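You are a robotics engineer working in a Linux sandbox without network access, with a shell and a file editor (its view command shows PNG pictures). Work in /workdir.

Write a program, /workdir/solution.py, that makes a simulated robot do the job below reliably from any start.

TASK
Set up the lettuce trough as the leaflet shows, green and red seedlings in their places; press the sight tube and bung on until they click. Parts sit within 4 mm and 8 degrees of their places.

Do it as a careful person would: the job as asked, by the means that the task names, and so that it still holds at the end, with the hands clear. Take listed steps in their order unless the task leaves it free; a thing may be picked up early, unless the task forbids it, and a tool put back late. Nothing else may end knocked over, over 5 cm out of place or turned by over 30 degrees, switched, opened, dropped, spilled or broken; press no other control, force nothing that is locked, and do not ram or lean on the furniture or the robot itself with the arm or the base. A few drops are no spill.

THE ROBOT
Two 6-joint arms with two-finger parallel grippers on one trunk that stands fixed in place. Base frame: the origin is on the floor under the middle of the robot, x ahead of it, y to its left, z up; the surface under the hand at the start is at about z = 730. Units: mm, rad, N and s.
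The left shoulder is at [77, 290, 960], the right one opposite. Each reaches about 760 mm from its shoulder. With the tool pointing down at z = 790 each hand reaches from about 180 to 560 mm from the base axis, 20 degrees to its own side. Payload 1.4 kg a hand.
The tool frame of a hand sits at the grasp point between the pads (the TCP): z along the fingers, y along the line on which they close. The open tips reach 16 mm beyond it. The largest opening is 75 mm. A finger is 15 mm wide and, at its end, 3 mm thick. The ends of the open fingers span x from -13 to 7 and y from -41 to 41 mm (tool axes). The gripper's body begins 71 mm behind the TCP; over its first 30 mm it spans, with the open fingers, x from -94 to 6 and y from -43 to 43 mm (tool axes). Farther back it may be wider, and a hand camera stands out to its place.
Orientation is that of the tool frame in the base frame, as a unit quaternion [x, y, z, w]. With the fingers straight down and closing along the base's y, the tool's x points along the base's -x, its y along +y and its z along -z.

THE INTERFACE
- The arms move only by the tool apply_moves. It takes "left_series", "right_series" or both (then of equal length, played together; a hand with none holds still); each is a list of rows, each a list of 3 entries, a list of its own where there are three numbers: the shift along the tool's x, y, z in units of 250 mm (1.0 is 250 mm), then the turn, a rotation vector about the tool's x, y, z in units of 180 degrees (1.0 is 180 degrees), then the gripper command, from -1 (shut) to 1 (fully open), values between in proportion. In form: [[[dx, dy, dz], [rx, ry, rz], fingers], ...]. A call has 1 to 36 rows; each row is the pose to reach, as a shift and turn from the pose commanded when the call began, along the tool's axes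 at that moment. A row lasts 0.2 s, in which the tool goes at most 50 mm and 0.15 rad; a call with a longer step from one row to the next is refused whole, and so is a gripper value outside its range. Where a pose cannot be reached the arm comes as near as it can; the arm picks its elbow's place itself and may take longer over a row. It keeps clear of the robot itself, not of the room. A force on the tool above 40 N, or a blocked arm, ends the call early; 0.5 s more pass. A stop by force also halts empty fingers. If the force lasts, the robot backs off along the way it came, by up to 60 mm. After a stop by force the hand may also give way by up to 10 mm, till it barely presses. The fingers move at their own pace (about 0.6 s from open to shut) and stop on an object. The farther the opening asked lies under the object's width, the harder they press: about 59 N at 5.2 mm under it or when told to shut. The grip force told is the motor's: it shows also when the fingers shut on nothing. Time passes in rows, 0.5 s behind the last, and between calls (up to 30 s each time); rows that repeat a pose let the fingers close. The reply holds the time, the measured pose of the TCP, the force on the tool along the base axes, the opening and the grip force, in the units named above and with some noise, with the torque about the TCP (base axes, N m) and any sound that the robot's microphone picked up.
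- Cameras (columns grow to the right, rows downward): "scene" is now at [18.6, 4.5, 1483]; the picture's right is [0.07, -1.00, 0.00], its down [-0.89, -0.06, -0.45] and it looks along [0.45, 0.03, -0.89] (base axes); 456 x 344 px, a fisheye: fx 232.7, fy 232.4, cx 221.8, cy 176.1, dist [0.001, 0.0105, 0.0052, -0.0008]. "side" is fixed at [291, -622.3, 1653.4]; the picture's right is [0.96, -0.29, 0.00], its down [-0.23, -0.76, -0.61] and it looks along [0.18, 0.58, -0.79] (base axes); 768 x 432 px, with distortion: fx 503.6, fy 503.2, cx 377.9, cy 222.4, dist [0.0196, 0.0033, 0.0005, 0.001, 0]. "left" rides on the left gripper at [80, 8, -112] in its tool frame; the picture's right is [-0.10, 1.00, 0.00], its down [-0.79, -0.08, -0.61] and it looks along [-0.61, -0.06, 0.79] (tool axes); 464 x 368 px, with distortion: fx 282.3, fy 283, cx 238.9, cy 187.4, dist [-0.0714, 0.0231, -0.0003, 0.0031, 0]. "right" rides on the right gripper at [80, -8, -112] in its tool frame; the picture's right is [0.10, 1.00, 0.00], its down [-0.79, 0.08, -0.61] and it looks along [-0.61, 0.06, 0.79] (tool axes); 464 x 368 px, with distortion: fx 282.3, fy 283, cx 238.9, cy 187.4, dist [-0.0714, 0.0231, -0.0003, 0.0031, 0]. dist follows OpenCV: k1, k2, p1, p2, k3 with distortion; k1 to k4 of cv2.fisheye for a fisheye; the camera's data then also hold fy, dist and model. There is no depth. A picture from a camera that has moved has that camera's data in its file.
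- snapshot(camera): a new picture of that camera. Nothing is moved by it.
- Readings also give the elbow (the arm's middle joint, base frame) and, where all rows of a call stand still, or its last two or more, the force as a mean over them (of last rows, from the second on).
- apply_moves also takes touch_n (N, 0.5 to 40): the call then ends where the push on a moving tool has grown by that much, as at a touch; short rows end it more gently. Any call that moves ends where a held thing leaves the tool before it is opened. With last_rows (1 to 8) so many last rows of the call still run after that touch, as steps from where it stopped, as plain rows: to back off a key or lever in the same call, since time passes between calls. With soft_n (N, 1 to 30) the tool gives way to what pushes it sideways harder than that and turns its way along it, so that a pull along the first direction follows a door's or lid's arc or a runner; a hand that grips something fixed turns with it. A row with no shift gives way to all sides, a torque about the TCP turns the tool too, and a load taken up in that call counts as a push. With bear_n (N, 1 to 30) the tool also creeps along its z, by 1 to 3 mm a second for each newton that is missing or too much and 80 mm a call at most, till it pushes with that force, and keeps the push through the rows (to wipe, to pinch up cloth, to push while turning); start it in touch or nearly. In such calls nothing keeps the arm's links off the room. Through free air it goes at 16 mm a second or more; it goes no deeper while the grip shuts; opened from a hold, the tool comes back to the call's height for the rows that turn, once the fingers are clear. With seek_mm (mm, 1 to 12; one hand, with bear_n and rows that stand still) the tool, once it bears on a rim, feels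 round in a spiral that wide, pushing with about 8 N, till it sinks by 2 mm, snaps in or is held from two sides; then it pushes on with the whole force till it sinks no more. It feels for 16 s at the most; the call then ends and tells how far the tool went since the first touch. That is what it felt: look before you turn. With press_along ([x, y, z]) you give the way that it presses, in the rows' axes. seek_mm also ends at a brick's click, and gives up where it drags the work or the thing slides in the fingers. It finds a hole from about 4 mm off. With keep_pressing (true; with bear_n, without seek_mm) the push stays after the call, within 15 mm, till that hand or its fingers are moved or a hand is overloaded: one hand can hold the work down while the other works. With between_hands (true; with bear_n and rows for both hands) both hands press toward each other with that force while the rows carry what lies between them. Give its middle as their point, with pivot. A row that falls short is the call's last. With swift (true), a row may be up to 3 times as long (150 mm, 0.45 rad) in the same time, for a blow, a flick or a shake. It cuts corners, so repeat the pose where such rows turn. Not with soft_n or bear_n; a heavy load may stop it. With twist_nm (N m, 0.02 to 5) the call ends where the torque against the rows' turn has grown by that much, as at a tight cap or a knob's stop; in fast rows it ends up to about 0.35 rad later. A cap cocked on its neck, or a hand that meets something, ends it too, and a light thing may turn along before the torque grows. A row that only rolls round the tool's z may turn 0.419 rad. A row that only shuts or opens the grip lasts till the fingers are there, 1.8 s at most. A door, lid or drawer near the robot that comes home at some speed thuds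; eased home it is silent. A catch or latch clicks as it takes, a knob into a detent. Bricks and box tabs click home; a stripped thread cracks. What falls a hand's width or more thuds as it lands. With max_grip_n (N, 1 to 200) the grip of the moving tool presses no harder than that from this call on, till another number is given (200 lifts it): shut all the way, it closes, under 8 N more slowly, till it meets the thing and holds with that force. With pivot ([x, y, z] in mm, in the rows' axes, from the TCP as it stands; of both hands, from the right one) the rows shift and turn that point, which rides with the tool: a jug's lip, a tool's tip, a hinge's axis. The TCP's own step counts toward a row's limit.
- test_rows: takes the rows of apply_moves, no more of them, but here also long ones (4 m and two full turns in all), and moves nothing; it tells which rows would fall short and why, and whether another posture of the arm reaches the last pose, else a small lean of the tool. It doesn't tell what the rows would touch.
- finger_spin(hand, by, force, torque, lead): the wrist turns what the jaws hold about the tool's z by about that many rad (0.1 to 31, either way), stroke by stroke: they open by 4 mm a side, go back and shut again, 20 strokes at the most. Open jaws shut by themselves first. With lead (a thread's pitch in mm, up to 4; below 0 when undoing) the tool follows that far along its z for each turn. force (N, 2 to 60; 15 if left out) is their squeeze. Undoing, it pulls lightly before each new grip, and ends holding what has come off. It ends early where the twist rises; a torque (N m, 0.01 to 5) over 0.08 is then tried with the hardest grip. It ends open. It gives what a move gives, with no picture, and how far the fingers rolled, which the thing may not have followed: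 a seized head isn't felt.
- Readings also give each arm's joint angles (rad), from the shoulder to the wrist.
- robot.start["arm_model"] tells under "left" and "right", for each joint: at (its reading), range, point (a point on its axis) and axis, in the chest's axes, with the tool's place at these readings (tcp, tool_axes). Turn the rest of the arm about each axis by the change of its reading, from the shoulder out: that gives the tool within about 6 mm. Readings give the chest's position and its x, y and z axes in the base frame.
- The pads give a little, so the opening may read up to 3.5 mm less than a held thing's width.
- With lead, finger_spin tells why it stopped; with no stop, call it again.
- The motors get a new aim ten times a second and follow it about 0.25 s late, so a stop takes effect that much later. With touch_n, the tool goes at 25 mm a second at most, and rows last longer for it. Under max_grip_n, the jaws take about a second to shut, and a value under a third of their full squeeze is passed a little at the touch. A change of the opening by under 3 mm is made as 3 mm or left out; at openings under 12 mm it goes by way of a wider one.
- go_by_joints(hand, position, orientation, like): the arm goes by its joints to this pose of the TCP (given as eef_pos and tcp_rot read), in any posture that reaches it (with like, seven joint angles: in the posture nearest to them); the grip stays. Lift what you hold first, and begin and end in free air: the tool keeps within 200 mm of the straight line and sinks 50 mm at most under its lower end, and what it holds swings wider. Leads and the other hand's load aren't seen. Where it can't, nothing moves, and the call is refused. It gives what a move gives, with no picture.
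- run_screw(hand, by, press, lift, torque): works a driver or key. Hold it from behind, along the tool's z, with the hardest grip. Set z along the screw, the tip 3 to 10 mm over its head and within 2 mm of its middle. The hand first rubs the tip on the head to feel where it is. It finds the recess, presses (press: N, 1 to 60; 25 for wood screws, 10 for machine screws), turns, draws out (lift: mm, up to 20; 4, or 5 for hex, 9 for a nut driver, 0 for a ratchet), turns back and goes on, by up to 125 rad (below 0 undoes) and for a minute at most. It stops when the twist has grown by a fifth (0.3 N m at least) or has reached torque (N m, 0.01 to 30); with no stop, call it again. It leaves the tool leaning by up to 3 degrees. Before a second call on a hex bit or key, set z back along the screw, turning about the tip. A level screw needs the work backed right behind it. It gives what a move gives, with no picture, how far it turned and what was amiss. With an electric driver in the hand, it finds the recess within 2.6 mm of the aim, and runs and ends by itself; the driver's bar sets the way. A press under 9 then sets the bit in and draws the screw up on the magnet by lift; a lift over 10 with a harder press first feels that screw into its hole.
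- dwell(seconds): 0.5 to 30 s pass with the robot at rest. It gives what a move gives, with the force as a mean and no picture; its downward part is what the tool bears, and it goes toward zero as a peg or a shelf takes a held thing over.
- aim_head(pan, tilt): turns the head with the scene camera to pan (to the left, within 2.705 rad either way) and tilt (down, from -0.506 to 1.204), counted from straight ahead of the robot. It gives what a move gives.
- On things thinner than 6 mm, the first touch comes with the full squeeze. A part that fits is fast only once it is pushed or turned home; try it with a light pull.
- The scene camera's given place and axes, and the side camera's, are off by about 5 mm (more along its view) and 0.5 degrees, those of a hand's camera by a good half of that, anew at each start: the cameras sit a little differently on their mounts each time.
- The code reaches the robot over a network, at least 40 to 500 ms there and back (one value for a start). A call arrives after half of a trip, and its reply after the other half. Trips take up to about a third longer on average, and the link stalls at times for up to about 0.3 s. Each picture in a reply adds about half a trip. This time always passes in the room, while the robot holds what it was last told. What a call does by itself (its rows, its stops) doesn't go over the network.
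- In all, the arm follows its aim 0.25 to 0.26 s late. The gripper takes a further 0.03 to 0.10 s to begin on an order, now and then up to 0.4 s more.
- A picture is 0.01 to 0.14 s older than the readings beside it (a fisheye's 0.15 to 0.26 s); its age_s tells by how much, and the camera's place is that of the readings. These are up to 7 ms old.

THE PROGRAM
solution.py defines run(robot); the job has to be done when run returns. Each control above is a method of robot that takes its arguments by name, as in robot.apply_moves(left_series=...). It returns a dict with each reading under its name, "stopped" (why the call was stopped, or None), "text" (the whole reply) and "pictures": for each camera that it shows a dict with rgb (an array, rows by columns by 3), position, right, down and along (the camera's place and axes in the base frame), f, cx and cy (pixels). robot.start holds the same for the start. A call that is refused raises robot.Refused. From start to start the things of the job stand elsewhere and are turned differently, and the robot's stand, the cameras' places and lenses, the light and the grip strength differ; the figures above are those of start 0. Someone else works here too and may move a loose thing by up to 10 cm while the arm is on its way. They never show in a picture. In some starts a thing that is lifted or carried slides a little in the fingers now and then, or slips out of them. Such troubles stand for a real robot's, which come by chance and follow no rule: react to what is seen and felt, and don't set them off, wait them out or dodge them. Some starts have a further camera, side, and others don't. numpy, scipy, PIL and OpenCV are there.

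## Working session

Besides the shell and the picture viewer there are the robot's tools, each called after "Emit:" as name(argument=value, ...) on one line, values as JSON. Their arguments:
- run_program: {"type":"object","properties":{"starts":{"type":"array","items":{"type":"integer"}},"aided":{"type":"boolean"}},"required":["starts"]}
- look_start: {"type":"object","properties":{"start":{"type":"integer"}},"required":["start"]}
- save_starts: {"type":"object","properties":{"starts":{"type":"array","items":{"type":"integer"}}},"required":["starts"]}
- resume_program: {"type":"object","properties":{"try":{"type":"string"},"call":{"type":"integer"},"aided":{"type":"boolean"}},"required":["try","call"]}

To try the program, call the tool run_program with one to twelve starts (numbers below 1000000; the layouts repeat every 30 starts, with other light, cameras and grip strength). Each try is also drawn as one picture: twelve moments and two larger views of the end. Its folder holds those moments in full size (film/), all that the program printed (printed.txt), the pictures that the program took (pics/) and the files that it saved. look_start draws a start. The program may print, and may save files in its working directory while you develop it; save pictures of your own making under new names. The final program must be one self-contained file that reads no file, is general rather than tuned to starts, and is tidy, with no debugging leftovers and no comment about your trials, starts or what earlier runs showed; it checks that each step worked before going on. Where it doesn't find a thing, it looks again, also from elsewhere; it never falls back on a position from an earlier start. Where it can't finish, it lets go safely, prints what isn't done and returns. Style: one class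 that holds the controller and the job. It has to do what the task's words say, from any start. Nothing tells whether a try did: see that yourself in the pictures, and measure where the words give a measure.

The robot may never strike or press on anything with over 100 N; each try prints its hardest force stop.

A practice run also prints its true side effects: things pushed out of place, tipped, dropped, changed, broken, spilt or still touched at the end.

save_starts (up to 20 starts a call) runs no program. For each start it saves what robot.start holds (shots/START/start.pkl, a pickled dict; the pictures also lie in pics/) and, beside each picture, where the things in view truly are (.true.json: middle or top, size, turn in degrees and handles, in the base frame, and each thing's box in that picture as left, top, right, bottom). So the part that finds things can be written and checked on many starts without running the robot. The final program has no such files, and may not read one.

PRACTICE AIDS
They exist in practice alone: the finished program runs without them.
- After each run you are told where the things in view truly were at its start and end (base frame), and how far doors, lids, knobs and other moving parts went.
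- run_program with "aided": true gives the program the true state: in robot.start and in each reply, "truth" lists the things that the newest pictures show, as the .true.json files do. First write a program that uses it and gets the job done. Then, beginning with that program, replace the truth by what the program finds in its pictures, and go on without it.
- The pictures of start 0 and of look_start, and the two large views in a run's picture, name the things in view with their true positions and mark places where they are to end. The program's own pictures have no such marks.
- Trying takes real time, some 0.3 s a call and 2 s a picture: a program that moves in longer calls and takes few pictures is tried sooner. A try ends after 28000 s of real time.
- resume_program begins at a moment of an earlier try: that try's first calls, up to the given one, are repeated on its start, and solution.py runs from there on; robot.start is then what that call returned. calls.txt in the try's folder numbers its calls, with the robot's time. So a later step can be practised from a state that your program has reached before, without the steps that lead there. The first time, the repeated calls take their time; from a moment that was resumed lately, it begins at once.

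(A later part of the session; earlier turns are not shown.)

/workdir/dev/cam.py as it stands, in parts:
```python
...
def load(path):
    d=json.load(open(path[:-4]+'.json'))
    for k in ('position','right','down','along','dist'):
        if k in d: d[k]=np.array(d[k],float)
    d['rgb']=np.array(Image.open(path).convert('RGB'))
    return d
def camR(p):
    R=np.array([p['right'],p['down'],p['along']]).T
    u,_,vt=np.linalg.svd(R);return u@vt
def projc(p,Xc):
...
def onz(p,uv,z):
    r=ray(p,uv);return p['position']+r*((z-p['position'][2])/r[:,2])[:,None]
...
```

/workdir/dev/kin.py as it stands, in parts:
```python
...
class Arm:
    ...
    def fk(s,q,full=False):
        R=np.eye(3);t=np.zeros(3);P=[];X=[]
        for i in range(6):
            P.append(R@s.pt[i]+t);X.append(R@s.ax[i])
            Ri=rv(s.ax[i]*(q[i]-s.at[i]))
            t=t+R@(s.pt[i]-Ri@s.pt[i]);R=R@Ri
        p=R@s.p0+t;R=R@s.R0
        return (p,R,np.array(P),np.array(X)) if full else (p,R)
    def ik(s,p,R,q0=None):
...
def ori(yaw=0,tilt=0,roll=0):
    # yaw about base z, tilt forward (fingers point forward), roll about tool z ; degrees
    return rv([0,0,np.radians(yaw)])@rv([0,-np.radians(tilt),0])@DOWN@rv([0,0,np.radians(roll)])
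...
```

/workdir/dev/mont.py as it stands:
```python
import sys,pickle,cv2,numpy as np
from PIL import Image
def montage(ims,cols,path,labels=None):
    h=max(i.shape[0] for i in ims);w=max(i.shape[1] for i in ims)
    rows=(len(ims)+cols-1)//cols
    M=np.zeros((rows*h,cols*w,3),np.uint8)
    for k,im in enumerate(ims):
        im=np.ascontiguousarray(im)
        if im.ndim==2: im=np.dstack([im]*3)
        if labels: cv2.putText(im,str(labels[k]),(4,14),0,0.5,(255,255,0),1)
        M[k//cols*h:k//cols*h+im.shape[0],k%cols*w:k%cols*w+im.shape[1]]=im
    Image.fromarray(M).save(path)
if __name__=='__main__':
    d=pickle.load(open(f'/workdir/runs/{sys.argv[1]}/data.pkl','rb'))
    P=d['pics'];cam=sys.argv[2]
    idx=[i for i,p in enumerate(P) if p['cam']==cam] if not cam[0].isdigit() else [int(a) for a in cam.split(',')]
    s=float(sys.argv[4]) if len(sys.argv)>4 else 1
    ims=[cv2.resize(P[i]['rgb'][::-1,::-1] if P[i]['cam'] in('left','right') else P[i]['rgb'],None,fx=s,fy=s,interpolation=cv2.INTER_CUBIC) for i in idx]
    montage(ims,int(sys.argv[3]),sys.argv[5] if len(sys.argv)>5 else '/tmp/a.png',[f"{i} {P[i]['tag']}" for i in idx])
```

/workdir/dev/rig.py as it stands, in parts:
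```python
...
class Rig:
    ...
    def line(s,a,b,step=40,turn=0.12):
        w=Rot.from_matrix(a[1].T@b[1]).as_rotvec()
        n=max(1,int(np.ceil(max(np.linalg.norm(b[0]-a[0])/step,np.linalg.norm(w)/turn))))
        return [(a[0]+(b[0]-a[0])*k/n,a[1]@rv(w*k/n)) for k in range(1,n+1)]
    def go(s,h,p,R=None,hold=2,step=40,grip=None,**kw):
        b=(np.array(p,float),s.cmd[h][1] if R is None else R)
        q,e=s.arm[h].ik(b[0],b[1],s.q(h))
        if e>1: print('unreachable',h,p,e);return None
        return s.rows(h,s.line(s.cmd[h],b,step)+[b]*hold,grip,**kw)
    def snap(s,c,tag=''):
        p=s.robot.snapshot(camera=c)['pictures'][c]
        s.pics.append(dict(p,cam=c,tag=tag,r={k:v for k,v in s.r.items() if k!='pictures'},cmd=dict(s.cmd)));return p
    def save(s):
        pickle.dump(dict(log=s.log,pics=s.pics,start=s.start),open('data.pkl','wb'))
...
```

View /tmp/a.png

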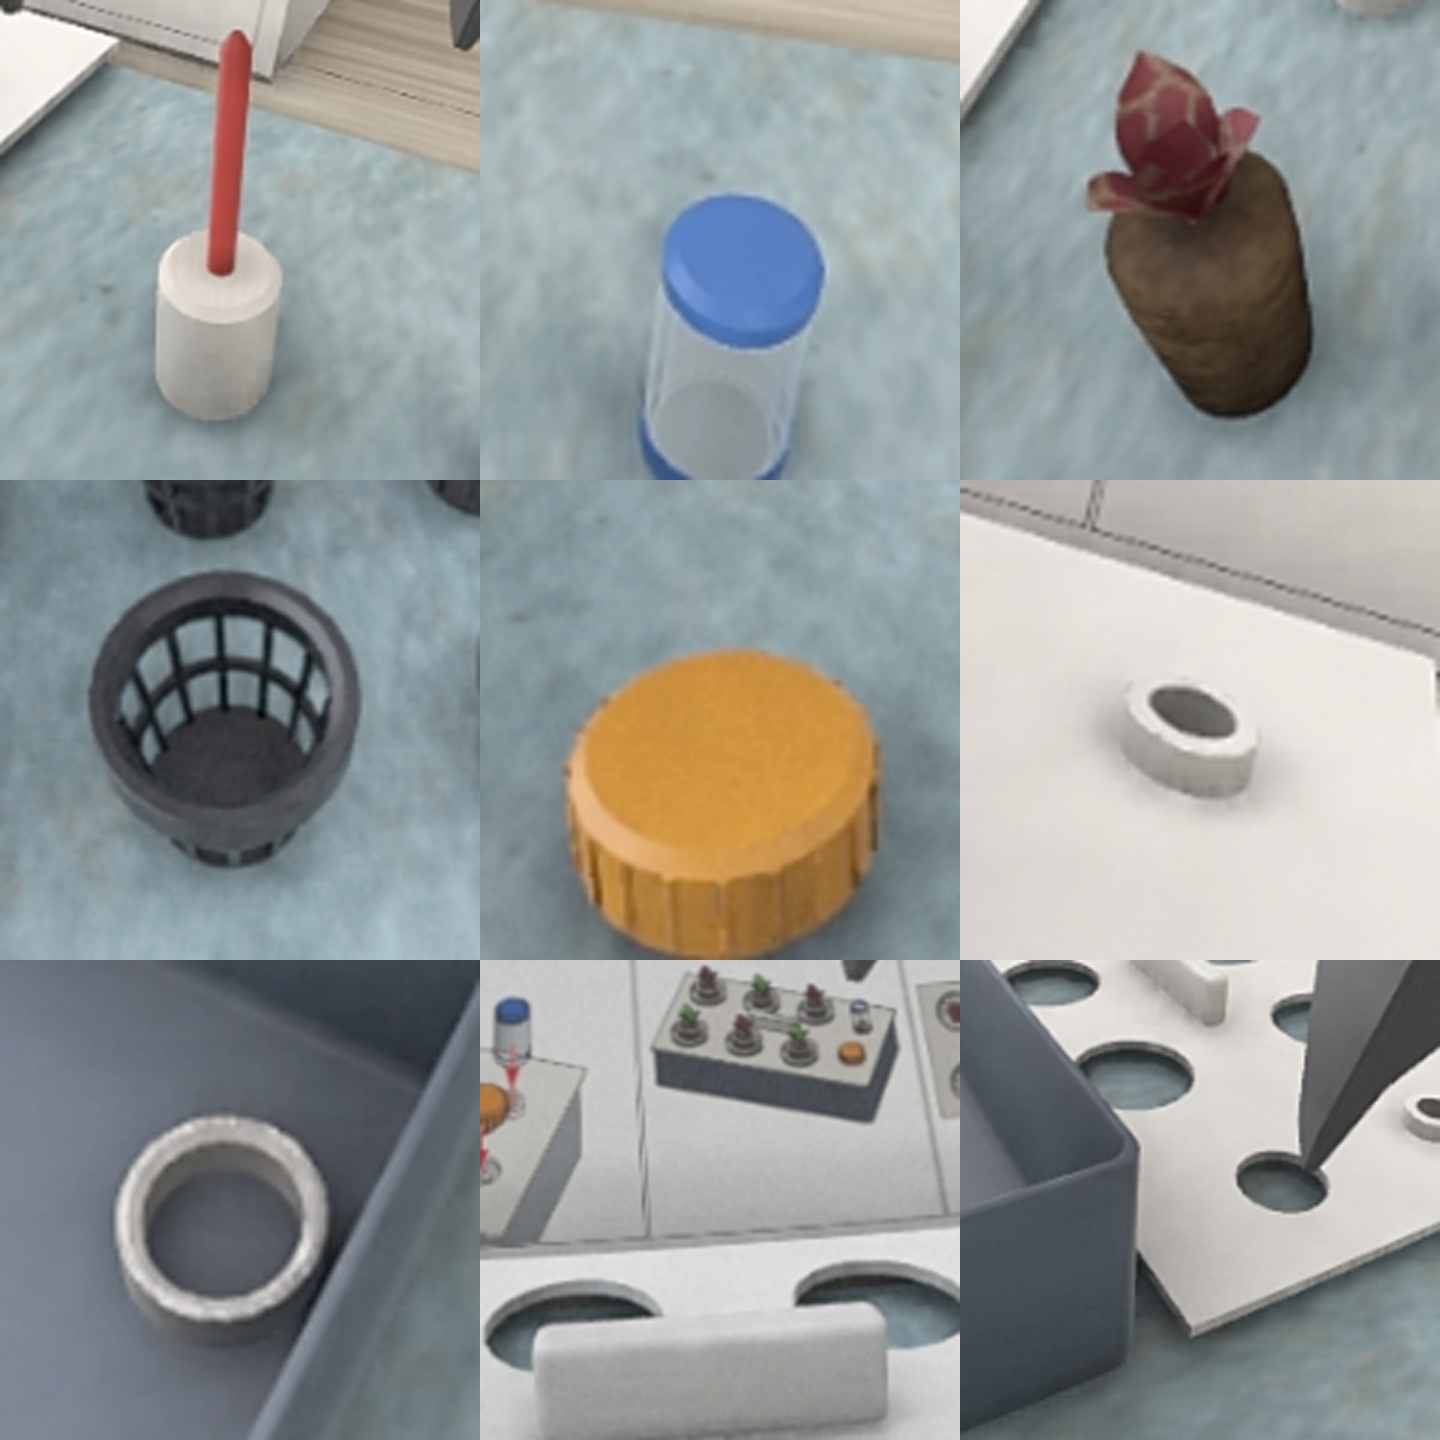

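```bash
cd /workdir/dev; cat > vis0.py <<'E'
import numpy as np, cv2
from scipy.spatial import ConvexHull
from scipy.spatial.transform import Rotation as Rot
from cam import projc, camR
def rv(v): return Rot.from_rotvec(v).as_matrix()
def T(p=(0,0,0),R=None):
    M=np.eye(4);M[:3,3]=p
    if R is not None:M[:3,:3]=R
    return M
def inv(M): return T(-M[:3,:3].T@M[:3,3],M[:3,:3].T)
def ap(M,X): return X@M[:3,:3].T+M[:3,3]
def ex(v): return T(v[:3],rv(v[3:]))
def lg(M): return np.r_[M[:3,3],Rot.from_matrix(M[:3,:3]).as_rotvec()]
BRIGHT=np.array([1,1,1.])/3;DARK=-BRIGHT
RED=np.array([1,-.5,-.5]);BLUE=np.array([-.7,-.3,1]);ORANGE=np.array([.7,0,-.7]);TEAL=np.array([-1,.4,.6])*1.5;BROWN=np.array([.2,-.5,-.7]);SLATE=np.array([-.5,-.7,.2])
def circle(r,z,x=0,y=0,n=24):
    a=np.arange(n)*2*np.pi/n;r=r*(1+(np.pi/n)**2/3)
    return np.c_[x+r*np.cos(a),y+r*np.sin(a),np.full(n,z)]
def lathe(prof,x=0,y=0,n=24): return np.vstack([circle(r,z,x,y,n) for r,z in prof])
def box(x,y,z): return np.array([[a,b,c] for a in x for b in y for c in z],float)
def rrect(a,b,r,z):
    out=[]
    for k,(sx,sy) in enumerate([(1,1),(-1,1),(-1,-1),(1,-1)]):
        t=k*np.pi/2+np.linspace(0,np.pi/2,4)
        out.append(np.c_[sx*(a-r)+r*np.cos(t),sy*(b-r)+r*np.sin(t),np.full(4,z)])
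    return np.vstack(out)
class Shape:
    def __init__(s,fast=False): s.V=np.zeros((0,3));s.hulls=[];s.blocks=[];s.curves=[];s.fast=fast
    def add(s,V):
        i=np.arange(len(V))+len(s.V);s.V=np.vstack([s.V,V]);return i
    def solid(s,V,cue=None,block=True,name=''):
        if cue is not None: s.hulls.append((s.add(V),cue,len(s.blocks) if block else -1,name))
        if block and not s.fast:
            E=np.unique(ConvexHull(V).equations.round(4),axis=0);c=V.mean(0)
            s.blocks.append((E,c,np.linalg.norm(V-c,axis=1).max()))
    def curve(s,V,cue,mode='all',name=''):
        # closed, counter-clockwise about z; cue tells the inside from the outside
        s.curves.append((s.add(V),cue,mode,name))
D0=dict(lz=10,lt=4,hx=43,hy0=100,hp=78,hr=22.5,fx=-30,fy=-122,fr=14,sx=30,sy=-122,sr=5.5,so=9,sz=16,hl=30,hw=5,hc=0,hz=33,la=82,lb=152,
    ta=80,tb=150,tz=68,tr=7,rz=17,ri=15,ro=19,rx=30,ry=-122,ma=150,mb=440,
    fr0=13,fh=33,fs=3,ft=88,tur=12,tuh=46,tuc=40,tub=5,pr0=13,pr1=16,ph=46,pr2=13,ph2=50,cr=25,ch=45,ch0=37,cr1=21,cr0=16,cri=19.5,br=18,bh=22,bh0=8,bs=13)
def shapes(d,fast=False):
    S={};g=type('o',(),d)
    s=S['lid']=Shape(fast)
    s.solid(box((-g.la,g.la),(-g.lb,g.lb),(g.lz-g.lt,g.lz)))
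    s.curve(box((-g.la,g.la),(-g.lb,g.lb),(g.lz,))[[0,2,3,1]],BRIGHT,'far','edge')
    s.curve(box((-g.la,g.la),(-g.lb,g.lb),(g.lz-g.lt/2,))[[0,2,3,1]],BRIGHT,'nearband','edgeb')
    for x,y,r in [(a*g.hx,g.hy0-k*g.hp,g.hr) for a in(-1,1) for k in range(3)]+[(g.fx,g.fy,g.fr)]:
        s.curve(circle(r,g.lz,x,y),DARK,'near','hole')
        s.curve(circle(r,g.lz-g.lt/2,x,y),DARK,'farband','holeb')
    s.curve(circle(g.sr,g.sz,g.sx,g.sy),DARK,'all','spigot')
    s.solid(lathe([(g.so,g.lz),(g.so,g.sz)],g.sx,g.sy,12))
    s.solid(box((-g.hw,g.hw),(g.hc-g.hl,g.hc+g.hl),(g.lz,g.hz)))
    s=S['trough']=Shape(fast)
    s.solid(np.vstack([rrect(g.ta,g.tb,g.tr,0),rrect(g.ta,g.tb,g.tr,g.tz)]),SLATE,False,'out')
    for k in(-1,1):
        s.solid(box((k*(g.ta-3),k*g.ta),(-g.tb+3,g.tb-3),(0,g.tz)));s.solid(box((-g.ta+3,g.ta-3),(k*(g.tb-3),k*g.tb),(0,g.tz)))
    s.curve(circle(g.ro,g.rz,g.rx,g.ry),BRIGHT,'all','ringo');s.curve(circle(g.ri,g.rz,g.rx,g.ry),DARK,'all','ringi')
    s=S['mat']=Shape(fast)
    s.curve(box((-g.ma,g.ma),(-g.mb,g.mb),(0,))[[0,2,3,1]],TEAL,'all','mat')
    s=S['float']=Shape(fast)
    s.solid(lathe([(g.fr0-1,0),(g.fr0,1),(g.fr0,g.fh-2),(g.fr0-2,g.fh)]),np.array([.8,.2,0]),name='body')
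    s.solid(lathe([(g.fs,g.fh),(g.fs,g.ft-4),(.8,g.ft)],n=12),RED,name='stem')
    s=S['tube']=Shape(fast)
    s.solid(lathe([(g.tur,g.tuc),(g.tur,g.tuh-2),(g.tur-2,g.tuh)]),BLUE,name='cap')
    s.solid(lathe([(g.tur,0),(g.tur,g.tub)]),BLUE,name='foot')
    s.solid(lathe([(g.tur-1,g.tub),(g.tur-1,g.tuc)]))
    s=S['seedling']=Shape(fast)
    s.solid(lathe([(g.pr0,0),(g.pr1,g.ph),(g.pr2,g.ph2)]),BROWN,name='plug')
    s.solid(lathe([(5,g.ph2+1),(14,60),(14,68),(5,77)],n=8))
    s=S['cup']=Shape(fast)
    s.solid(lathe([(g.cr,g.ch0),(g.cr,g.ch-1),(g.cr-1,g.ch)]),DARK,name='rim')
    s.solid(lathe([(g.cr0,0),(g.cr1,g.ch0)]),DARK,name='basket')
    s=S['bung']=Shape(fast)
    s.solid(lathe([(g.br,g.bh0),(g.br,g.bh-2),(g.br-2,g.bh)]),ORANGE,name='cap')
    s.solid(lathe([(g.bs,0),(g.bs,g.bh0)]))
    return S
def samples(sh,M,f,gap=5.):
    """M: shape->camera. returns i,j,frac,normal sign is left-of-edge"""
    Vc=ap(M,sh.V);eye=inv(M)[:3,3];out=[]
    for idx,cue,own,name in sh.hulls:
        X=Vc[idx]
        if X[:,2].max()<20: continue
        # silhouette on a plane facing the eye
        c=X.mean(0);c/=np.linalg.norm(c);a=np.cross([0,1,0],c);a/=np.linalg.norm(a);B=np.array([a,np.cross(c,a),c]);Y=X@B.T
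        if Y[:,2].min()<5: continue
        h=idx[cv2.convexHull((Y[:,:2]/Y[:,2:]*1000).astype(np.float32),returnPoints=False)[:,0]]
        out.append((h,np.roll(h,-1),cue,own,1.,name,True))
    for idx,cue,mode,name in sh.curves:
        i,j=idx,np.roll(idx,-1);t=sh.V[j]-sh.V[i];n=np.c_[t[:,1],-t[:,0]];e=(eye-(sh.V[i]+sh.V[j])/2)
        facing=(n*e[:,:2]).sum(1)/np.linalg.norm(n,axis=1)/np.linalg.norm(e,axis=1)
        k={'all':facing>-2,'near':facing>-.1,'far':facing<.05,'nearband':facing>=.05,'farband':facing<-.25}[mode]
        out.append((j[k],i[k],cue,-2,.3 if 'band' in mode else 1.,name,False))
    I=[];Jx=[];F=[];C=[];O=[];W=[];N=[]
    for i,j,cue,own,w,name,_ in out:
        if not len(i): continue
        L=np.linalg.norm(np.cross(Vc[i],Vc[j]),axis=1)/np.linalg.norm(Vc[i],axis=1)/np.linalg.norm(Vc[j],axis=1)*f/gap
        cum=np.r_[0,np.cumsum(L)];n=max(int(cum[-1]),3);u=(np.arange(n)+.5)*cum[-1]/n
        k=np.searchsorted(cum,u)-1
        I.append(i[k]);Jx.append(j[k]);F.append((u-cum[k])/L[k]);C.append(np.tile(cue,(n,1)));O.append(np.full(n,own));W.append(np.full(n,w));N+= [name]*n
    if not I: return None
    return dict(i=np.concatenate(I),j=np.concatenate(Jx),f=np.concatenate(F),cue=np.vstack(C),own=np.concatenate(O),w=np.concatenate(W),name=np.array(N))
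def pts(V,s): return V[s['i']]*(1-s['f'][:,None])+V[s['j']]*s['f'][:,None]
def hits(block,eye,X,reach,grow):
    E,c,r=block;d=X-eye;L=np.linalg.norm(d,axis=1);d=d/L[:,None]
    out=np.zeros(len(X),bool);m=np.flatnonzero(np.linalg.norm(np.cross(c-eye,d),axis=1)<r+grow+1)
    if len(m):
        den=d[m]@E[:,:3].T;num=grow-E[:,3]-E[:,:3]@eye
        with np.errstate(divide='ignore',invalid='ignore'): t=num/den
        lo=np.where(den<0,t,0).max(1);hi=np.where(den>0,t,1e9).min(1)
        out[m]=(lo<hi)&(lo<L[m]+(reach[m] if np.ndim(reach) else reach))
    return out
def view(pic,C,things,S,extra=(),gap=5.):
    """things: list of (kind, pose). C camera pose in the world"""
    h,w=pic['rgb'].shape[:2];res=[];Ci=inv(C)
    for k,(kind,M) in enumerate(things):
        sh=S[kind];s=samples(sh,Ci@M,pic['f'],gap)
        if s is None: continue
        X=ap(M,pts(sh.V,s));Xc=ap(Ci,X);t=(sh.V[s['j']]-sh.V[s['i']])@(Ci@M)[:3,:3].T
        ok=(Xc[:,2]>25)&(np.hypot(Xc[:,0],Xc[:,1])<1.4*Xc[:,2]);Xc[~ok]=[0,0,1e3]
        uv=projc(pic,Xc);tt=projc(pic,Xc+t/np.linalg.norm(t,axis=1)[:,None]*.1)-uv
        s['n']=np.c_[tt[:,1],-tt[:,0]]/(np.linalg.norm(tt,axis=1)[:,None]+1e-12)
        ok&=(uv[:,0]>4)&(uv[:,0]<w-5)&(uv[:,1]>4)&(uv[:,1]<h-5)
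        s['uv']=uv;s['X']=X;s['k']=np.full(len(X),k)
        res.append({a:b[ok] for a,b in s.items()})
    s={a:np.concatenate([r[a] for r in res]) for a in res[0]}
    ok=np.ones(len(s['k']),bool)
    for k,(kind,M) in enumerate(list(things)+list(extra)):
        Mi=inv(M);eye=ap(Mi,C[:3,3]);X=ap(Mi,s['X']);mine=s['k']==k
        for b,blk in enumerate(S[kind].blocks):
            ok&=~(hits(blk,eye,X,-1.,1.5)&~mine)
            if mine.any():
                m=np.flatnonzero(mine&(s['own']!=b))
                through=(s['own'][m]>=0)&(kind not in('float',))
                ok[m]&=~hits(blk,eye,X[m],np.where(through,100,-9.),0. if kind!='trough' else -.7)
    return {a:b[ok] for a,b in s.items()}
def search(img,s,rng):
    """offset of the best edge along each normal"""
    o=np.arange(-rng-1.5,rng+1.6,.5);n=s['n'];t=np.c_[-n[:,1],n[:,0]];pr=0
    for a in(-1,0,1):
        m=(s['uv'][:,None]+o[None,:,None]*n[:,None]+a*t[:,None]).astype(np.float32)
        pr=pr+cv2.remap(img,m[...,0],m[...,1],cv2.INTER_LINEAR,borderMode=cv2.BORDER_REPLICATE)/3
    v=(pr*s['cue'][:,None]).sum(2);g=(v[:,:-4]-v[:,4:]+v[:,1:-3]-v[:,3:-1])/2;oo=o[2:-2]
    lum=pr.mean(2);rel=g/(lum[:,2:-2]+20)
    sc=np.minimum(rel,.25)+.3*rel
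    pk=np.zeros_like(g,bool);pk[:,1:-1]=(g[:,1:-1]>=g[:,:-2])&(g[:,1:-1]>g[:,2:])
    sc=np.where(pk,sc*np.exp(-.5*(oo/rng)**2),-1)
    k=np.clip(sc.argmax(1),1,len(oo)-2);r=np.arange(len(k))
    a,b,c=g[r,k-1],g[r,k],g[r,k+1]
    off=oo[k]+.5*np.clip(.5*(a-c)/np.minimum(a-2*b+c,-1e-6),-1,1)
    return off,np.where(sc[r,k]>0,rel[r,k],0)
def draw(pic,s,sc=2,off=None,ok=None,flip=True):
    im=cv2.resize(pic['rgb'],None,fx=sc,fy=sc,interpolation=cv2.INTER_CUBIC)
    for k,(u,n) in enumerate(zip(s['uv'],s['n'])):
        a=((u+.5)*sc-.5)*16
        cv2.circle(im,tuple(a.astype(int)),14,(255,255,0) if ok is None or ok[k] else (255,0,255),-1,cv2.LINE_AA,4)
        if off is None: cv2.line(im,tuple(a.astype(int)),tuple((a+n*16*3).astype(int)),(0,255,0),1,cv2.LINE_AA,4)
    return im[::-1,::-1] if flip else im
def layout0():
    L=[('trough',T([488,30,739])),('lid',T([662,30,739])),('mat',T([575,30,739])),('float',T([645,-205,739])),('tube',T([645,-280,739])),('bung',T([645,290,739]))]
    L+=[('cup',T([x,y,739])) for x in(465,545) for y in(265,340,415)]+[('seedling',T([x,y,739])) for x in(465,545) for y in(-205,-280,-355)]
    return L
E
cat > /tmp/t.py <<'E'
import sys;sys.path.insert(0,'/workdir/dev')
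from vis0 import *
from mont import montage
import pickle,time
from cam import onz,load
d=pickle.load(open('/workdir/runs/005_start8/data.pkl','rb'));P=d['pics']
a=load('/workdir/shots/0/pics/000_side.png');print(onz(a,[(578,383),(420,98),(404,431)],739))
S=shapes(D0);L=layout0();ims=[]
for i in [1,3,9,12,23,33]:
    p=P[i];t=time.time();s=view(p,T(p['position'],camR(p)),L,S);print(time.time()-t,len(s['k']))
    ims.append(draw(p,s,1.5,flip=i>1)[:552,:696] if i>1 else draw(p,s,1.5,flip=False)[60:612,300:996])
montage(ims,2,'/tmp/a.png')
E
python3 /tmp/t.py
```

```text
[[ 739.04740737 -409.52581446  739.        ]
 [ 741.79683916  444.31647862  739.        ]
 [ 407.0239584  -397.04296305  739.        ]]
0.012569665908813477 470
0.010479211807250977 336
0.009465217590332031 255
0.010764122009277344 362
0.010724782943725586 390
0.00959324836730957 316
```

View /tmp/a.png

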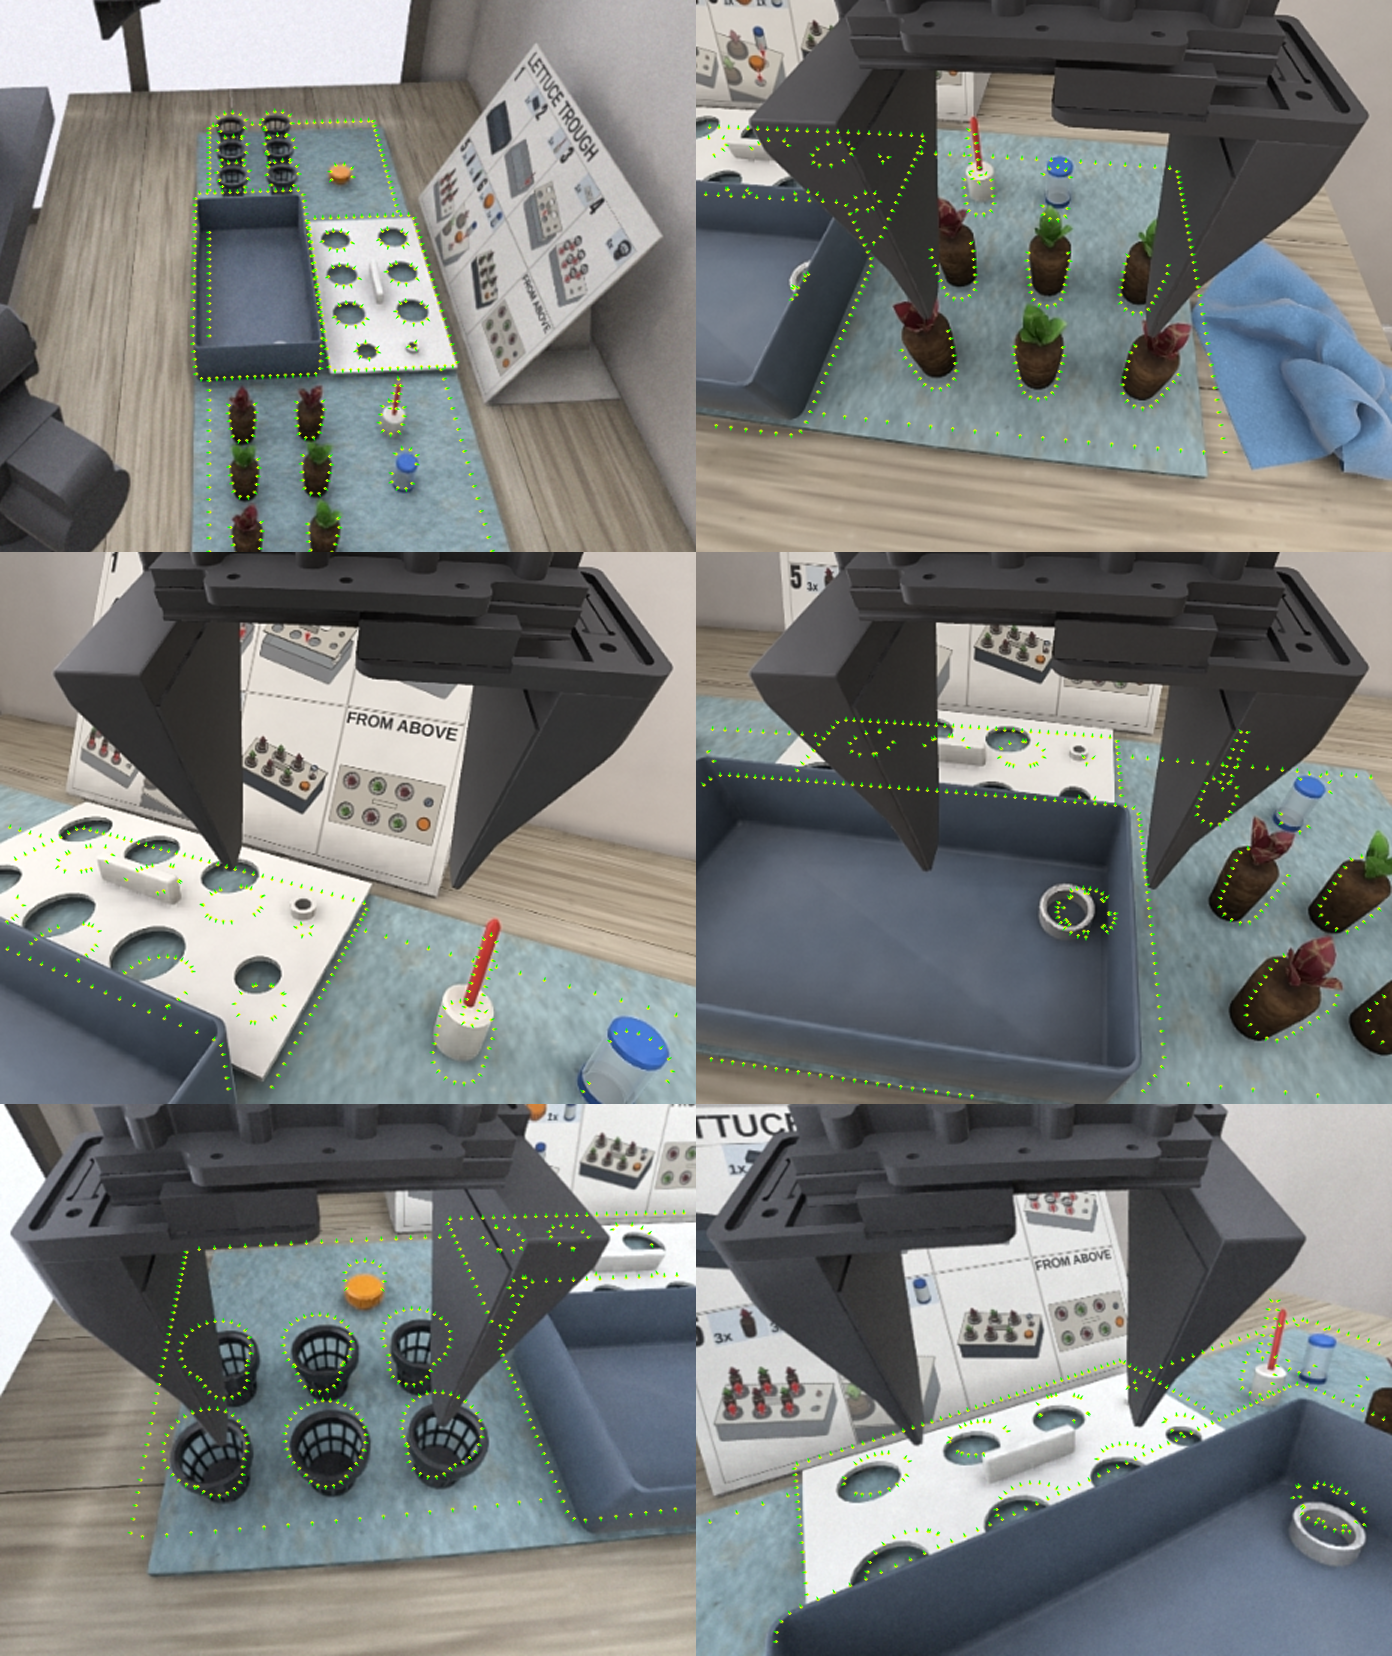

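```bash
cd /workdir/dev; cat > ba.py <<'E'
from vis0 import *
from mont import montage
import pickle,time,sys
def gmask(P,cam):
    A=np.array([p['rgb'] for p in P if p['cam']==cam]).astype(float).mean(3)
    m=(np.percentile(A,90,axis=0)<(118 if cam=='right' else 135)).astype(np.uint8)
    m=cv2.morphologyEx(m,cv2.MORPH_CLOSE,np.ones((9,9)));m=cv2.morphologyEx(m,cv2.MORPH_OPEN,np.ones((3,3)))
    n,l=cv2.connectedComponents(m);m=(l==l[360,230]).astype(np.uint8);m[325:]=1
    return cv2.dilate(m,np.ones((11,11)))
def vis(p,C,L,S,gap=5):
    s=view(p,C,L,S,gap=gap)
    if 'mask' in p:
        ok=p['mask'][s['uv'][:,1].astype(int),s['uv'][:,0].astype(int)]==0
        s={a:b[ok] for a,b in s.items()}
    return s
def jcam(p,C,s):
    Xc=ap(inv(C),s['X']);Jm=[]
    for k in range(6):
        v=np.zeros(6);v[k]=.01 if k<3 else 1e-4
        Jm.append(((projc(p,ap(inv(ex(v)),Xc))-s['uv'])*s['n']).sum(1)/v[k])
    return np.array(Jm).T
def track(p,C,L,S,rngs=(10,6,4,3,2,2),prior=None):
    img=p['rgb'].astype(np.float32);C0=C if prior is None else prior
    for rng in rngs:
        s=vis(p,C,L,S);off,q=search(img,s,rng);Jm=jcam(p,C,s);w0=s['w']*np.clip(q/.1,0,1)*(q>.03);dx=np.zeros(6)
        Pi=np.diag([1/15**2]*3+[1/.07**2]*3);e=lg(inv(C0)@C)
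        for it in range(5):
            r=off-Jm@dx;w=w0/(1+(r/(rng*.25))**2)**2 if it else w0/(1+(r/rng)**2)
            w=w/(rng*.5)**2
            dx=np.linalg.solve(Jm.T@(Jm*w[:,None])+Pi,Jm.T@(w*off)-Pi@e)
        C=C@ex(dx)
    return C,(w0*(np.abs(r)<1)).sum()/s['w'].sum()
def coarse(p,C,L,S):
    best=[];img=p['rgb'].astype(np.float32);img=cv2.GaussianBlur(np.log(img+20),(0,0),1.5)
    s=vis(p,C,L,S);Xc=ap(inv(C),s['X'])
    for roll in np.radians([-4,-2,0,2,4]):
      for a in np.radians(np.arange(-6,6.1,.6)):
        U=np.array([projc(p,Xc@rv([a,b,roll])) for b in np.radians(np.arange(-6,6.1,.6))])
        A=(U-2.5*s['n']).astype(np.float32);B=(U+2.5*s['n']).astype(np.float32)
        g=((cv2.remap(img,A[...,0],A[...,1],1,borderMode=1)-cv2.remap(img,B[...,0],B[...,1],1,borderMode=1))*s['cue']).sum(2)
        sc=(np.clip(g,-.1,.25)*s['w']).sum(1);k=sc.argmax();best.append((sc[k],a,np.radians(-6+.6*k),roll))
    best.sort(reverse=True)
    return max((track(p,C@T(R=rv(b[1:])),L,S,prior=C) for b in best[:4]),key=lambda x:x[1])
def bundle(P,Cs,L,d,free,freeobj,rng):
    S=shapes(d);Sd=[shapes({**d,k:d[k]+.01},True) for k in free]
    n=len(free)+2*len(freeobj);blocks=[]
    for p,C in zip(P,Cs):
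        s=vis(p,C,L,S,3);off,q=search(p['rgb'].astype(np.float32),s,rng);Ci=inv(C)
        Jg=np.zeros((len(off),n))
        for k,(kind,M) in enumerate(L):
            m=s['k']==k
            if not m.any(): continue
            sm={a:b[m] for a,b in s.items()}
            for j,Sj in enumerate(Sd):
                if np.abs(Sj[kind].V-S[kind].V).max()>0: Jg[m,j]=((projc(p,ap(Ci@M,pts(Sj[kind].V,sm)))-sm['uv'])*sm['n']).sum(1)/.01
            if k in freeobj:
                for a in range(2): Jg[m,len(free)+2*freeobj.index(k)+a]=((projc(p,ap(Ci,sm['X']+np.eye(3)[a]*.01))-sm['uv'])*sm['n']).sum(1)/.01
        blocks.append((s,off,s['w']*np.clip(q/.1,0,1)*(q>.03),jcam(p,C,s),Jg))
    x=np.zeros(n+6*len(P))
    for it in range(6):
        H=np.diag([1/2.**2]*n+([1/10**2]*3+[1/.05**2]*3)*len(P));b=np.zeros(len(x));rs=[]
        for k,(s,off,w0,Jc,Jg) in enumerate(blocks):
            idx=np.r_[np.arange(n),n+6*k+np.arange(6)];Jm=np.c_[Jg,Jc];r=off-Jm@x[idx]
            w=w0/(1+(r/(rng*.35))**2)**2 if it else w0/(1+(r/rng)**2)
            H[np.ix_(idx,idx)]+=Jm.T@(Jm*w[:,None]);b[idx]+=Jm.T@(w*off);rs.append(r[w0>.2])
        x=np.linalg.solve(H,b)
    d={**d,**{k:d[k]+x[j] for j,k in enumerate(free)}};L=list(L)
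    for j,k in enumerate(freeobj): L[k]=(L[k][0],T([*x[len(free)+2*j:][:2],0])@L[k][1])
    print('median |r|',np.median(np.abs(np.concatenate(rs))))
    return [C@ex(x[n+6*k:][:6]) for k,C in enumerate(Cs)],L,d,dict(zip(free,np.sqrt(np.diag(np.linalg.inv(H)))))
if __name__=='__main__':
    P=pickle.load(open('/workdir/runs/005_start8/data.pkl','rb'))['pics']
    for c in('left','right'):
        m=gmask(P,c)
        for p in P:
            if p['cam']==c:p['mask']=m
    P=[p for i,p in enumerate(P) if i<2 or p['cam']!='side']
    d=dict(D0,ma=175,mb=435);L=layout0();L[2]=('mat',T([575,20,739]));S=shapes(d);Cs=[]
    for p in P:
        C0=T(p['position'],camR(p));C,sc=coarse(p,C0,L,S);Cs.append(C)
    free=[k for k in d if k not in('hc','hl','hw','hz','so','la','lb','ta','tb','bs')]
    for rng in(6,6,5,5,4,4,3,3,2,2,2):
        Cs,L,d,sd=bundle(P,Cs,L,d,free,[2,5],rng)
        if rng==5:
            S=shapes(d);Cs=[coarse(p,T(p['position'],camR(p)),L,S)[0] for p in P]
    print(' '.join('%s=%.1f(%.1f)'%(k,d[k],sd[k]) for k in free));print(L[2][1][:3,3],L[5][1][:3,3])
    S=shapes(d);np.set_printoptions(precision=1,suppress=True)
    for p,C in zip(P,Cs):
        C0=T(p['position'],camR(p));print(p['cam'],C[:3,3]-C0[:3,3],np.degrees(lg(C@inv(C0))[3:]),round(track(p,C,L,S,(2,))[1],2))
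    pickle.dump((P,Cs,L,d),open('ba1.pkl','wb'))
E
time python3 ba.py
```

```text
median |r| 0.28399892371733715
median |r| 0.23252063580249682
median |r| 0.2129483425027583
median |r| 0.2043638201499839
median |r| 0.18916406861740287
median |r| 0.18649505733782462
median |r| 0.17436945560345896
median |r| 0.17125596959501727
median |r| 0.1562548678828759
median |r| 0.15226580529409928
median |r| 0.14959260519882814
lz=9.8(0.1) lt=8.1(0.2) hx=44.1(0.1) hy0=108.1(0.1) hp=78.1(0.1) hr=22.3(0.1) fx=-30.1(0.1) fy=-118.1(0.1) fr=13.8(0.1) sx=30.0(0.3) sy=-118.1(0.2) sr=5.6(0.1) sz=16.8(0.2) tz=65.1(0.1) tr=8.3(0.2) rz=14.2(0.2) ri=13.8(0.1) ro=18.0(0.1) rx=30.2(0.1) ry=-117.8(0.1) ma=169.7(0.1) mb=428.8(0.1) fr0=12.9(0.1) fh=30.8(0.2) fs=2.8(0.0) ft=87.2(0.3) tur=12.4(0.1) tuh=44.1(0.3) tuc=43.0(0.8) tub=11.3(1.9) pr0=13.3(0.1) pr1=16.0(0.1) ph=39.3(1.1) pr2=15.7(0.1) ph2=47.5(0.4) cr=25.1(0.1) ch=43.9(0.2) ch0=33.2(0.3) cr1=21.0(0.3) cr0=16.8(0.1) cri=19.5(2.0) br=18.1(0.1) bh=19.9(0.3) bh0=7.5(0.4)
[572.83428477  30.08593502 739.        ] [644.47912675 300.05394161 739.        ]
scene [-0.4  1.7  2.3] [0.1 0.4 0.3] 0.97
side [ 5.5 -1.1 -0. ] [ 0.3  0.6 -0.2] 0.86
right [ 4.2  1.5 -0.5] [-0.6  2.   1. ] 0.8
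right [4.4 1.1 0.3] [-0.8  2.   0.9] 0.92
right [3.2 1.7 0.3] [-0.8  2.3  0.8] 0.94
right [ 2.8  2.5 -0.2] [-0.8  2.6  0.8] 0.89
right [ 1.5  1.2 -1.2] [-1.1  3.   0.4] 0.98
right [ 1.9 -0.1 -3.7] [-1.4  2.9  0.4] 0.96
right [ 0.9  1.3 -1. ] [-1.7  2.5  1. ] 0.93
right [ 2.9 -0.5 -0.8] [-2.   2.2  1.1] 0.85
right [ 3.7 -1.9 -0.7] [-1.9  1.8  0.7] 0.8
right [ 5.4 -1.9 -0.9] [-2.2  1.6  0.9] 0.87
right [ 1.4 -1.1 -1.6] [-2.4  2.1  0.8] 0.91
right [-0.6 -1.6 -3.1] [-2.4  2.5  0.6] 0.97
right [ 1.3 -4.  -5.2] [-2.5  2.4  0.5] 1.0
right [ 2.7 -0.8 -3.3] [-1.8  2.4  1.1] 0.92
right [ 4.  -2.6 -1.8] [-2.5  2.2  1. ] 0.74
right [ 4.5 -0.9  0.2] [-2.2  2.   1.2] 0.79
right [13.4  6.5 -4.5] [1.3 1.9 1.2] 0.82
left [-4.6 -5.9 -3. ] [ 1.5 -2.2  1.9] 0.85
left [-4.1 -8.5 -2.8] [ 1.7 -2.1  1.9] 0.96
left [-4.  -8.6 -1.7] [ 1.3 -2.   2.2] 0.99
left [-4.5 -6.8 -1.5] [ 1.  -2.   2.4] 0.94
left [-5.5 -8.1 -0.4] [ 0.4 -1.7  2.5] 0.98
left [-5.3 -8.4 -0. ] [-0.1 -1.7  2.6] 1.0
left [-7.1 -8.4 -1.5] [ 0.3 -1.7  2.5] 0.95
left [-6.7 -8.2 -3.2] [ 0.1 -2.   1.9] 0.88
left [-7.5 -5.6 -2. ] [ 0.5 -2.5  2. ] 0.74
left [-4.1 -7.5 -3.3] [ 0.3 -2.4  2. ] 0.89
left [-8.1 -8.5 -2.3] [-0.2 -2.   2.3] 0.85
left [-9.  -9.1 -1.3] [-0.4 -1.6  2.4] 0.95
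left [-5.4 -8.8 -0.7] [-1.2 -1.8  2.2] 0.97
left [-9.7 -5.5  1.1] [ 0.5 -1.2  2.3] 0.9
left [-8.6 -8.  -2.3] [-0.2 -2.   2. ] 0.8
left [ -7.8 -10.   -2.3] [ 0.2 -2.3  2. ] 0.83
left [-2.5 -4.5 -4.9] [ 1.7 -1.6  1.8] 0.9
real	0m52.523s
user	0m54.144s
sys	0m0.128s
```

```bash
cd /workdir/dev; cat > armfit.py <<'E'
from ba import *
from kin import Arm,J
from scipy.optimize import least_squares
np.set_printoptions(precision=2,suppress=True,linewidth=170)
P,Cs,L,d=pickle.load(open('ba1.pkl','rb'));S=shapes(d)
D=pickle.load(open('/workdir/runs/005_start8/data.pkl','rb'))
def info(p,C):
    s=vis(p,C,L,S);off,q=search(p['rgb'].astype(np.float32),s,2);Jm=jcam(p,C,s);w=s['w']*np.clip(q/.1,0,1)*(q>.03)*(np.abs(off)<1)
    return Jm.T@(Jm*w[:,None])/.7**2
def torque(A,q):
    p,R,Pj,X=A.fk(q,True)
    ms=[(1.5,(Pj[1]+Pj[2])/2,1),(1.0,(Pj[2]+Pj[3])/2,2),(.45,(Pj[3]+Pj[4])/2,3),(.4,Pj[5],4),(.6,Pj[5]+R[:,2]*50,5)]
    return np.array([sum(X[j]@np.cross(c-Pj[j],[0,0,-9.81e-3*m]) for m,c,l in ms if l>=j) for j in range(6)])
for h in('right','left'):
    A=Arm(D['start'],h);rows=[]
    for p,C in zip(P,Cs):
        if p['cam']!=h: continue
        r=p['r'];q=np.array(r[h+'_joint angles'])[J];Tt=T(r[h+'_eef_pos'],Rot.from_quat(r[h+'_tcp_rot']).as_matrix());C0=T(p['position'],camR(p))
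        pp,R,Pj,X=A.fk(q,True);qc,_=A.ik(*p['cmd'][h],q)
        Cov=np.linalg.inv(info(p,C))+np.diag([.2**2]*3+[.001**2]*3)
        Rc=C0[:3,:3]
        Jq=np.vstack([(np.cross(X,C0[:3,3]-Pj)@Rc).T,(X@Rc).T])
        Jb=np.block([[Rc.T,(np.cross(np.eye(3),C0[:3,3]-Pj[0])@Rc).T],[np.zeros((3,3)),Rc.T]])
        rows.append(dict(e=lg(inv(C0)@C),W=np.linalg.cholesky(np.linalg.inv(Cov)).T,Jq=Jq,Jb=Jb,tau=torque(A,q),dq=qc-q,q=q,C0=C0,Tt=Tt,C=C,fk=pp-Tt[:3,3],sd=np.sqrt(np.diag(Cov))))
    rows=rows[:-1]
    print(h,'mount',lg(inv(rows[0]['Tt'])@rows[0]['C0']),lg(inv(rows[5]['Tt'])@rows[5]['C0']),'fk err',np.abs([r['fk'] for r in rows]).max(0))
    terms={'off':(lambda r:r['Jq'],[.05]*6),'mount':(lambda r:np.eye(6),[2]*3+[.005]*3),'flex':(lambda r:r['Jq']*r['tau'],[.003,.003,.005,.01,.01,.01]),'lash':(lambda r:r['Jq']*np.tanh(r['dq']/.003),[.01]*6),'gl':(lambda r:r['Jq']*np.tanh(r['tau']/.05),[.01]*6),'base':(lambda r:r['Jb'],[3]*3+[.01]*3),'gain':(lambda r:r['Jq']*(r['q']-rows[5]['q']),[.02]*6)}
    for use in(['off','mount'],['off','mount','flex'],['off','mount','flex','lash'],['off','mount','flex','gl'],['off','mount','flex','base'],['off','mount','flex','gain'],list(terms)):
        sd=np.concatenate([terms[u][1] for u in use]);B=[np.hstack([terms[u][0](r) for u in use]) for r in rows]
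        M=np.vstack([r['W']@b for r,b in zip(rows,B)]+[np.diag(1/sd)]);y=np.concatenate([r['W']@r['e'] for r in rows]+[0*sd])
        x=np.linalg.lstsq(M,y,rcond=None)[0];res=np.array([r['e']-b@x for r,b in zip(rows,B)])
        print(use,'chi2',round(((M@x-y)**2).sum()),'n',6*len(rows),'rms',np.sqrt((res**2).mean(0))*[1,1,1,57,57,57])
        if len(use) in(3,7):
            for k,u in enumerate(use): print('     ',u,x[6*k:6*k+6]*(np.array([1,1,1,1e3,1e3,1e3]) if u in('mount','base') else 1e3))
    print('sd',np.median([r['sd'] for r in rows],0)*[1,1,1,57,57,57])
    print('tcp err',np.array([(r['C']@inv(r['C0'])@r['Tt'])[:3,3]-r['Tt'][:3,3] for r in rows]).T)
E
python3 armfit.py
```

```text
right mount [  80.36   -7.21 -111.89   -0.53   -0.48    1.42] [  79.81   -6.91 -112.24   -0.53   -0.48    1.42] fk err [0.6  0.86 0.8 ]
['off', 'mount'] chi2 1783 n 96 rms [2.25 2.04 1.01 0.38 0.21 0.17]
['off', 'mount', 'flex'] chi2 1620 n 96 rms [2.26 1.64 0.83 0.24 0.23 0.18]
      off [ -1.72  31.3  -95.74  51.19  18.56 -17.92]
      mount [2.2  1.61 4.94 3.81 8.48 3.15]
      flex [ 0.   -0.44 11.5   1.34  4.51  0.  ]
['off', 'mount', 'flex', 'lash'] chi2 1489 n 96 rms [2.29 1.58 0.75 0.21 0.25 0.17]
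['off', 'mount', 'flex', 'gl'] chi2 1564 n 96 rms [2.2  1.59 0.78 0.24 0.23 0.17]
['off', 'mount', 'flex', 'base'] chi2 560 n 96 rms [0.87 1.12 0.62 0.16 0.18 0.09]
['off', 'mount', 'flex', 'gain'] chi2 1144 n 96 rms [1.46 1.51 1.04 0.28 0.26 0.25]
['off', 'mount', 'flex', 'lash', 'gl', 'base', 'gain'] chi2 349 n 96 rms [0.79 0.97 0.55 0.13 0.13 0.07]
      off [  5.85  40.55 -24.41  29.03  14.62 -10.94]
      mount [ 1.85 -1.2  -0.01 -1.83  6.07  1.93]
      flex [ 0.   -1.76  2.97 25.34 -1.38  0.  ]
      lash [-2.35 -1.33 -0.86  0.32 -1.97 -1.62]
      gl [-0.    1.62 -0.98  2.37 -1.43  0.  ]
      base [ 10.38   0.02  -2.32  -1.82 -12.35   0.23]
      gain [-4.52 11.39  3.73 13.75  3.48  3.28]
sd [0.35 0.41 0.27 0.09 0.08 0.07]
tcp err [[  0.06   0.33  -0.93  -1.    -1.78  -1.14  -2.81  -1.46  -0.26   2.51  -2.    -3.3   -0.45  -2.49  -0.23   0.14]
 [  1.7    0.75   1.55   2.97   0.83  -0.62   1.07  -1.99  -4.89  -4.31  -2.56  -2.62  -4.12  -2.25  -4.94  -3.02]
 [ -3.31  -2.53  -3.63  -5.35  -8.03 -10.8   -7.19  -5.99  -4.29  -3.9   -7.6  -10.38 -12.95  -8.71  -7.94  -4.45]]
left mount [  80.84    7.94 -112.92   -0.5    -0.55    1.6 ] [  79.26    8.07 -112.55   -0.5    -0.55    1.6 ] fk err [0.51 0.64 0.61]
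['off', 'mount'] chi2 1195 n 96 rms [1.77 1.26 1.06 0.26 0.16 0.15]
['off', 'mount', 'flex'] chi2 1078 n 96 rms [1.7  1.12 1.04 0.15 0.15 0.15]
      off [  9.14 -20.33  28.56 -37.26  24.33  42.26]
      mount [ -2.07  -2.07  -2.65 -14.68   3.9    4.1 ]
      flex [-0.    0.36  0.18 10.94  2.57 -0.  ]
['off', 'mount', 'flex', 'lash'] chi2 486 n 96 rms [1.04 0.79 0.76 0.12 0.12 0.12]
['off', 'mount', 'flex', 'gl'] chi2 1065 n 96 rms [1.68 1.12 1.06 0.14 0.14 0.15]
['off', 'mount', 'flex', 'base'] chi2 421 n 96 rms [1.12 0.59 0.55 0.1  0.15 0.08]
['off', 'mount', 'flex', 'gain'] chi2 623 n 96 rms [1.19 1.03 1.05 0.17 0.13 0.1 ]
['off', 'mount', 'flex', 'lash', 'gl', 'base', 'gain'] chi2 221 n 96 rms [0.86 0.56 0.43 0.07 0.1  0.08]
      off [  7.55 -20.67  -6.2   -7.69  25.9   40.52]
      mount [ -0.83   0.04  -1.74 -11.36   1.76   1.27]
      flex [ 0.    1.65  2.21  3.64 -0.73 -0.  ]
      lash [-3.7  -0.4  -0.18 -0.2  -1.13 -1.01]
      gl [  0.    -0.83  -0.25 -13.11   4.92  -0.  ]
      base [-5.03 -1.06 -3.14 -0.54 -7.62 -0.3 ]
      gain [ -4.49 -16.62  -9.4   -2.24  -5.17  -5.33]
sd [0.4  0.38 0.27 0.08 0.08 0.07]
tcp err [[-0.01  0.21 -0.46 -1.36 -3.14 -3.66 -3.43 -2.06 -1.34  0.26 -3.61 -5.16 -4.87 -4.05 -3.67 -2.39]
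 [-0.22 -2.53 -2.59 -0.64 -2.33 -2.6  -3.07 -4.64 -2.07 -3.48 -4.45 -4.55 -3.79 -2.66 -4.95 -6.43]
 [ 0.02  0.16  1.81  2.17  3.18  3.81  1.8   0.26  0.85  0.74  1.64  2.41  3.68  1.39  1.22  1.38]]
```

```bash
cd /workdir && cat > solution.py <<'E'
import sys
sys.path.insert(0,'/workdir/dev')
from rig import *
def run(robot):
    g=Rig(robot)
    np.set_printoptions(precision=0,suppress=True,linewidth=170)
    for h,posts in(('right',[([560,-150,900],20,30),([420,-300,900],0,0)]),('left',[([620,80,870],-10,45)])):
        A=g.arm[h]
        for p,y,t in posts:
            g.go(h,p,ori(y,t))
            q0,_=A.ik(*g.cmd[h],g.q(h))
            sg=np.array([1,-1,-1,1,1,1.])*np.array([.4,1,1,1,.7,.7])
            seq=list(range(8,49,8))+['d']+list(range(40,-49,-8))+['d']+list(range(-40,9,8))+[48,48,-48,-48,0,0]
            for a in seq:
                if a=='d':
                    for k in (1,5):
                        g.r=robot.dwell(seconds=k);print('dwell',k,(g.q(h)-q0)*1000)
                    continue
                q=q0+sg*a/1000
                g.rows(h,g.line(g.cmd[h],A.fk(q)))
                print(h,a,g.r['time'],(g.q(h)-q0)*1000,(q-g.q(h))*1000,g.r[h+'_wrist_force'])
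        g.go(h,[250,300 if h=='left' else -250,860],ori(0,-15))
        for w in (1,.5,0,-.5,-1):
            g.rows(h,[g.cmd[h]]*4,grip=w);g.snap(h,'w%s'%g.r[h+'_gripper_width'])
        g.go(h,[250,450 if h=='left' else -450,980],ori(0,0),grip=1)
    g.save()
E
```

```text
(no output)
```

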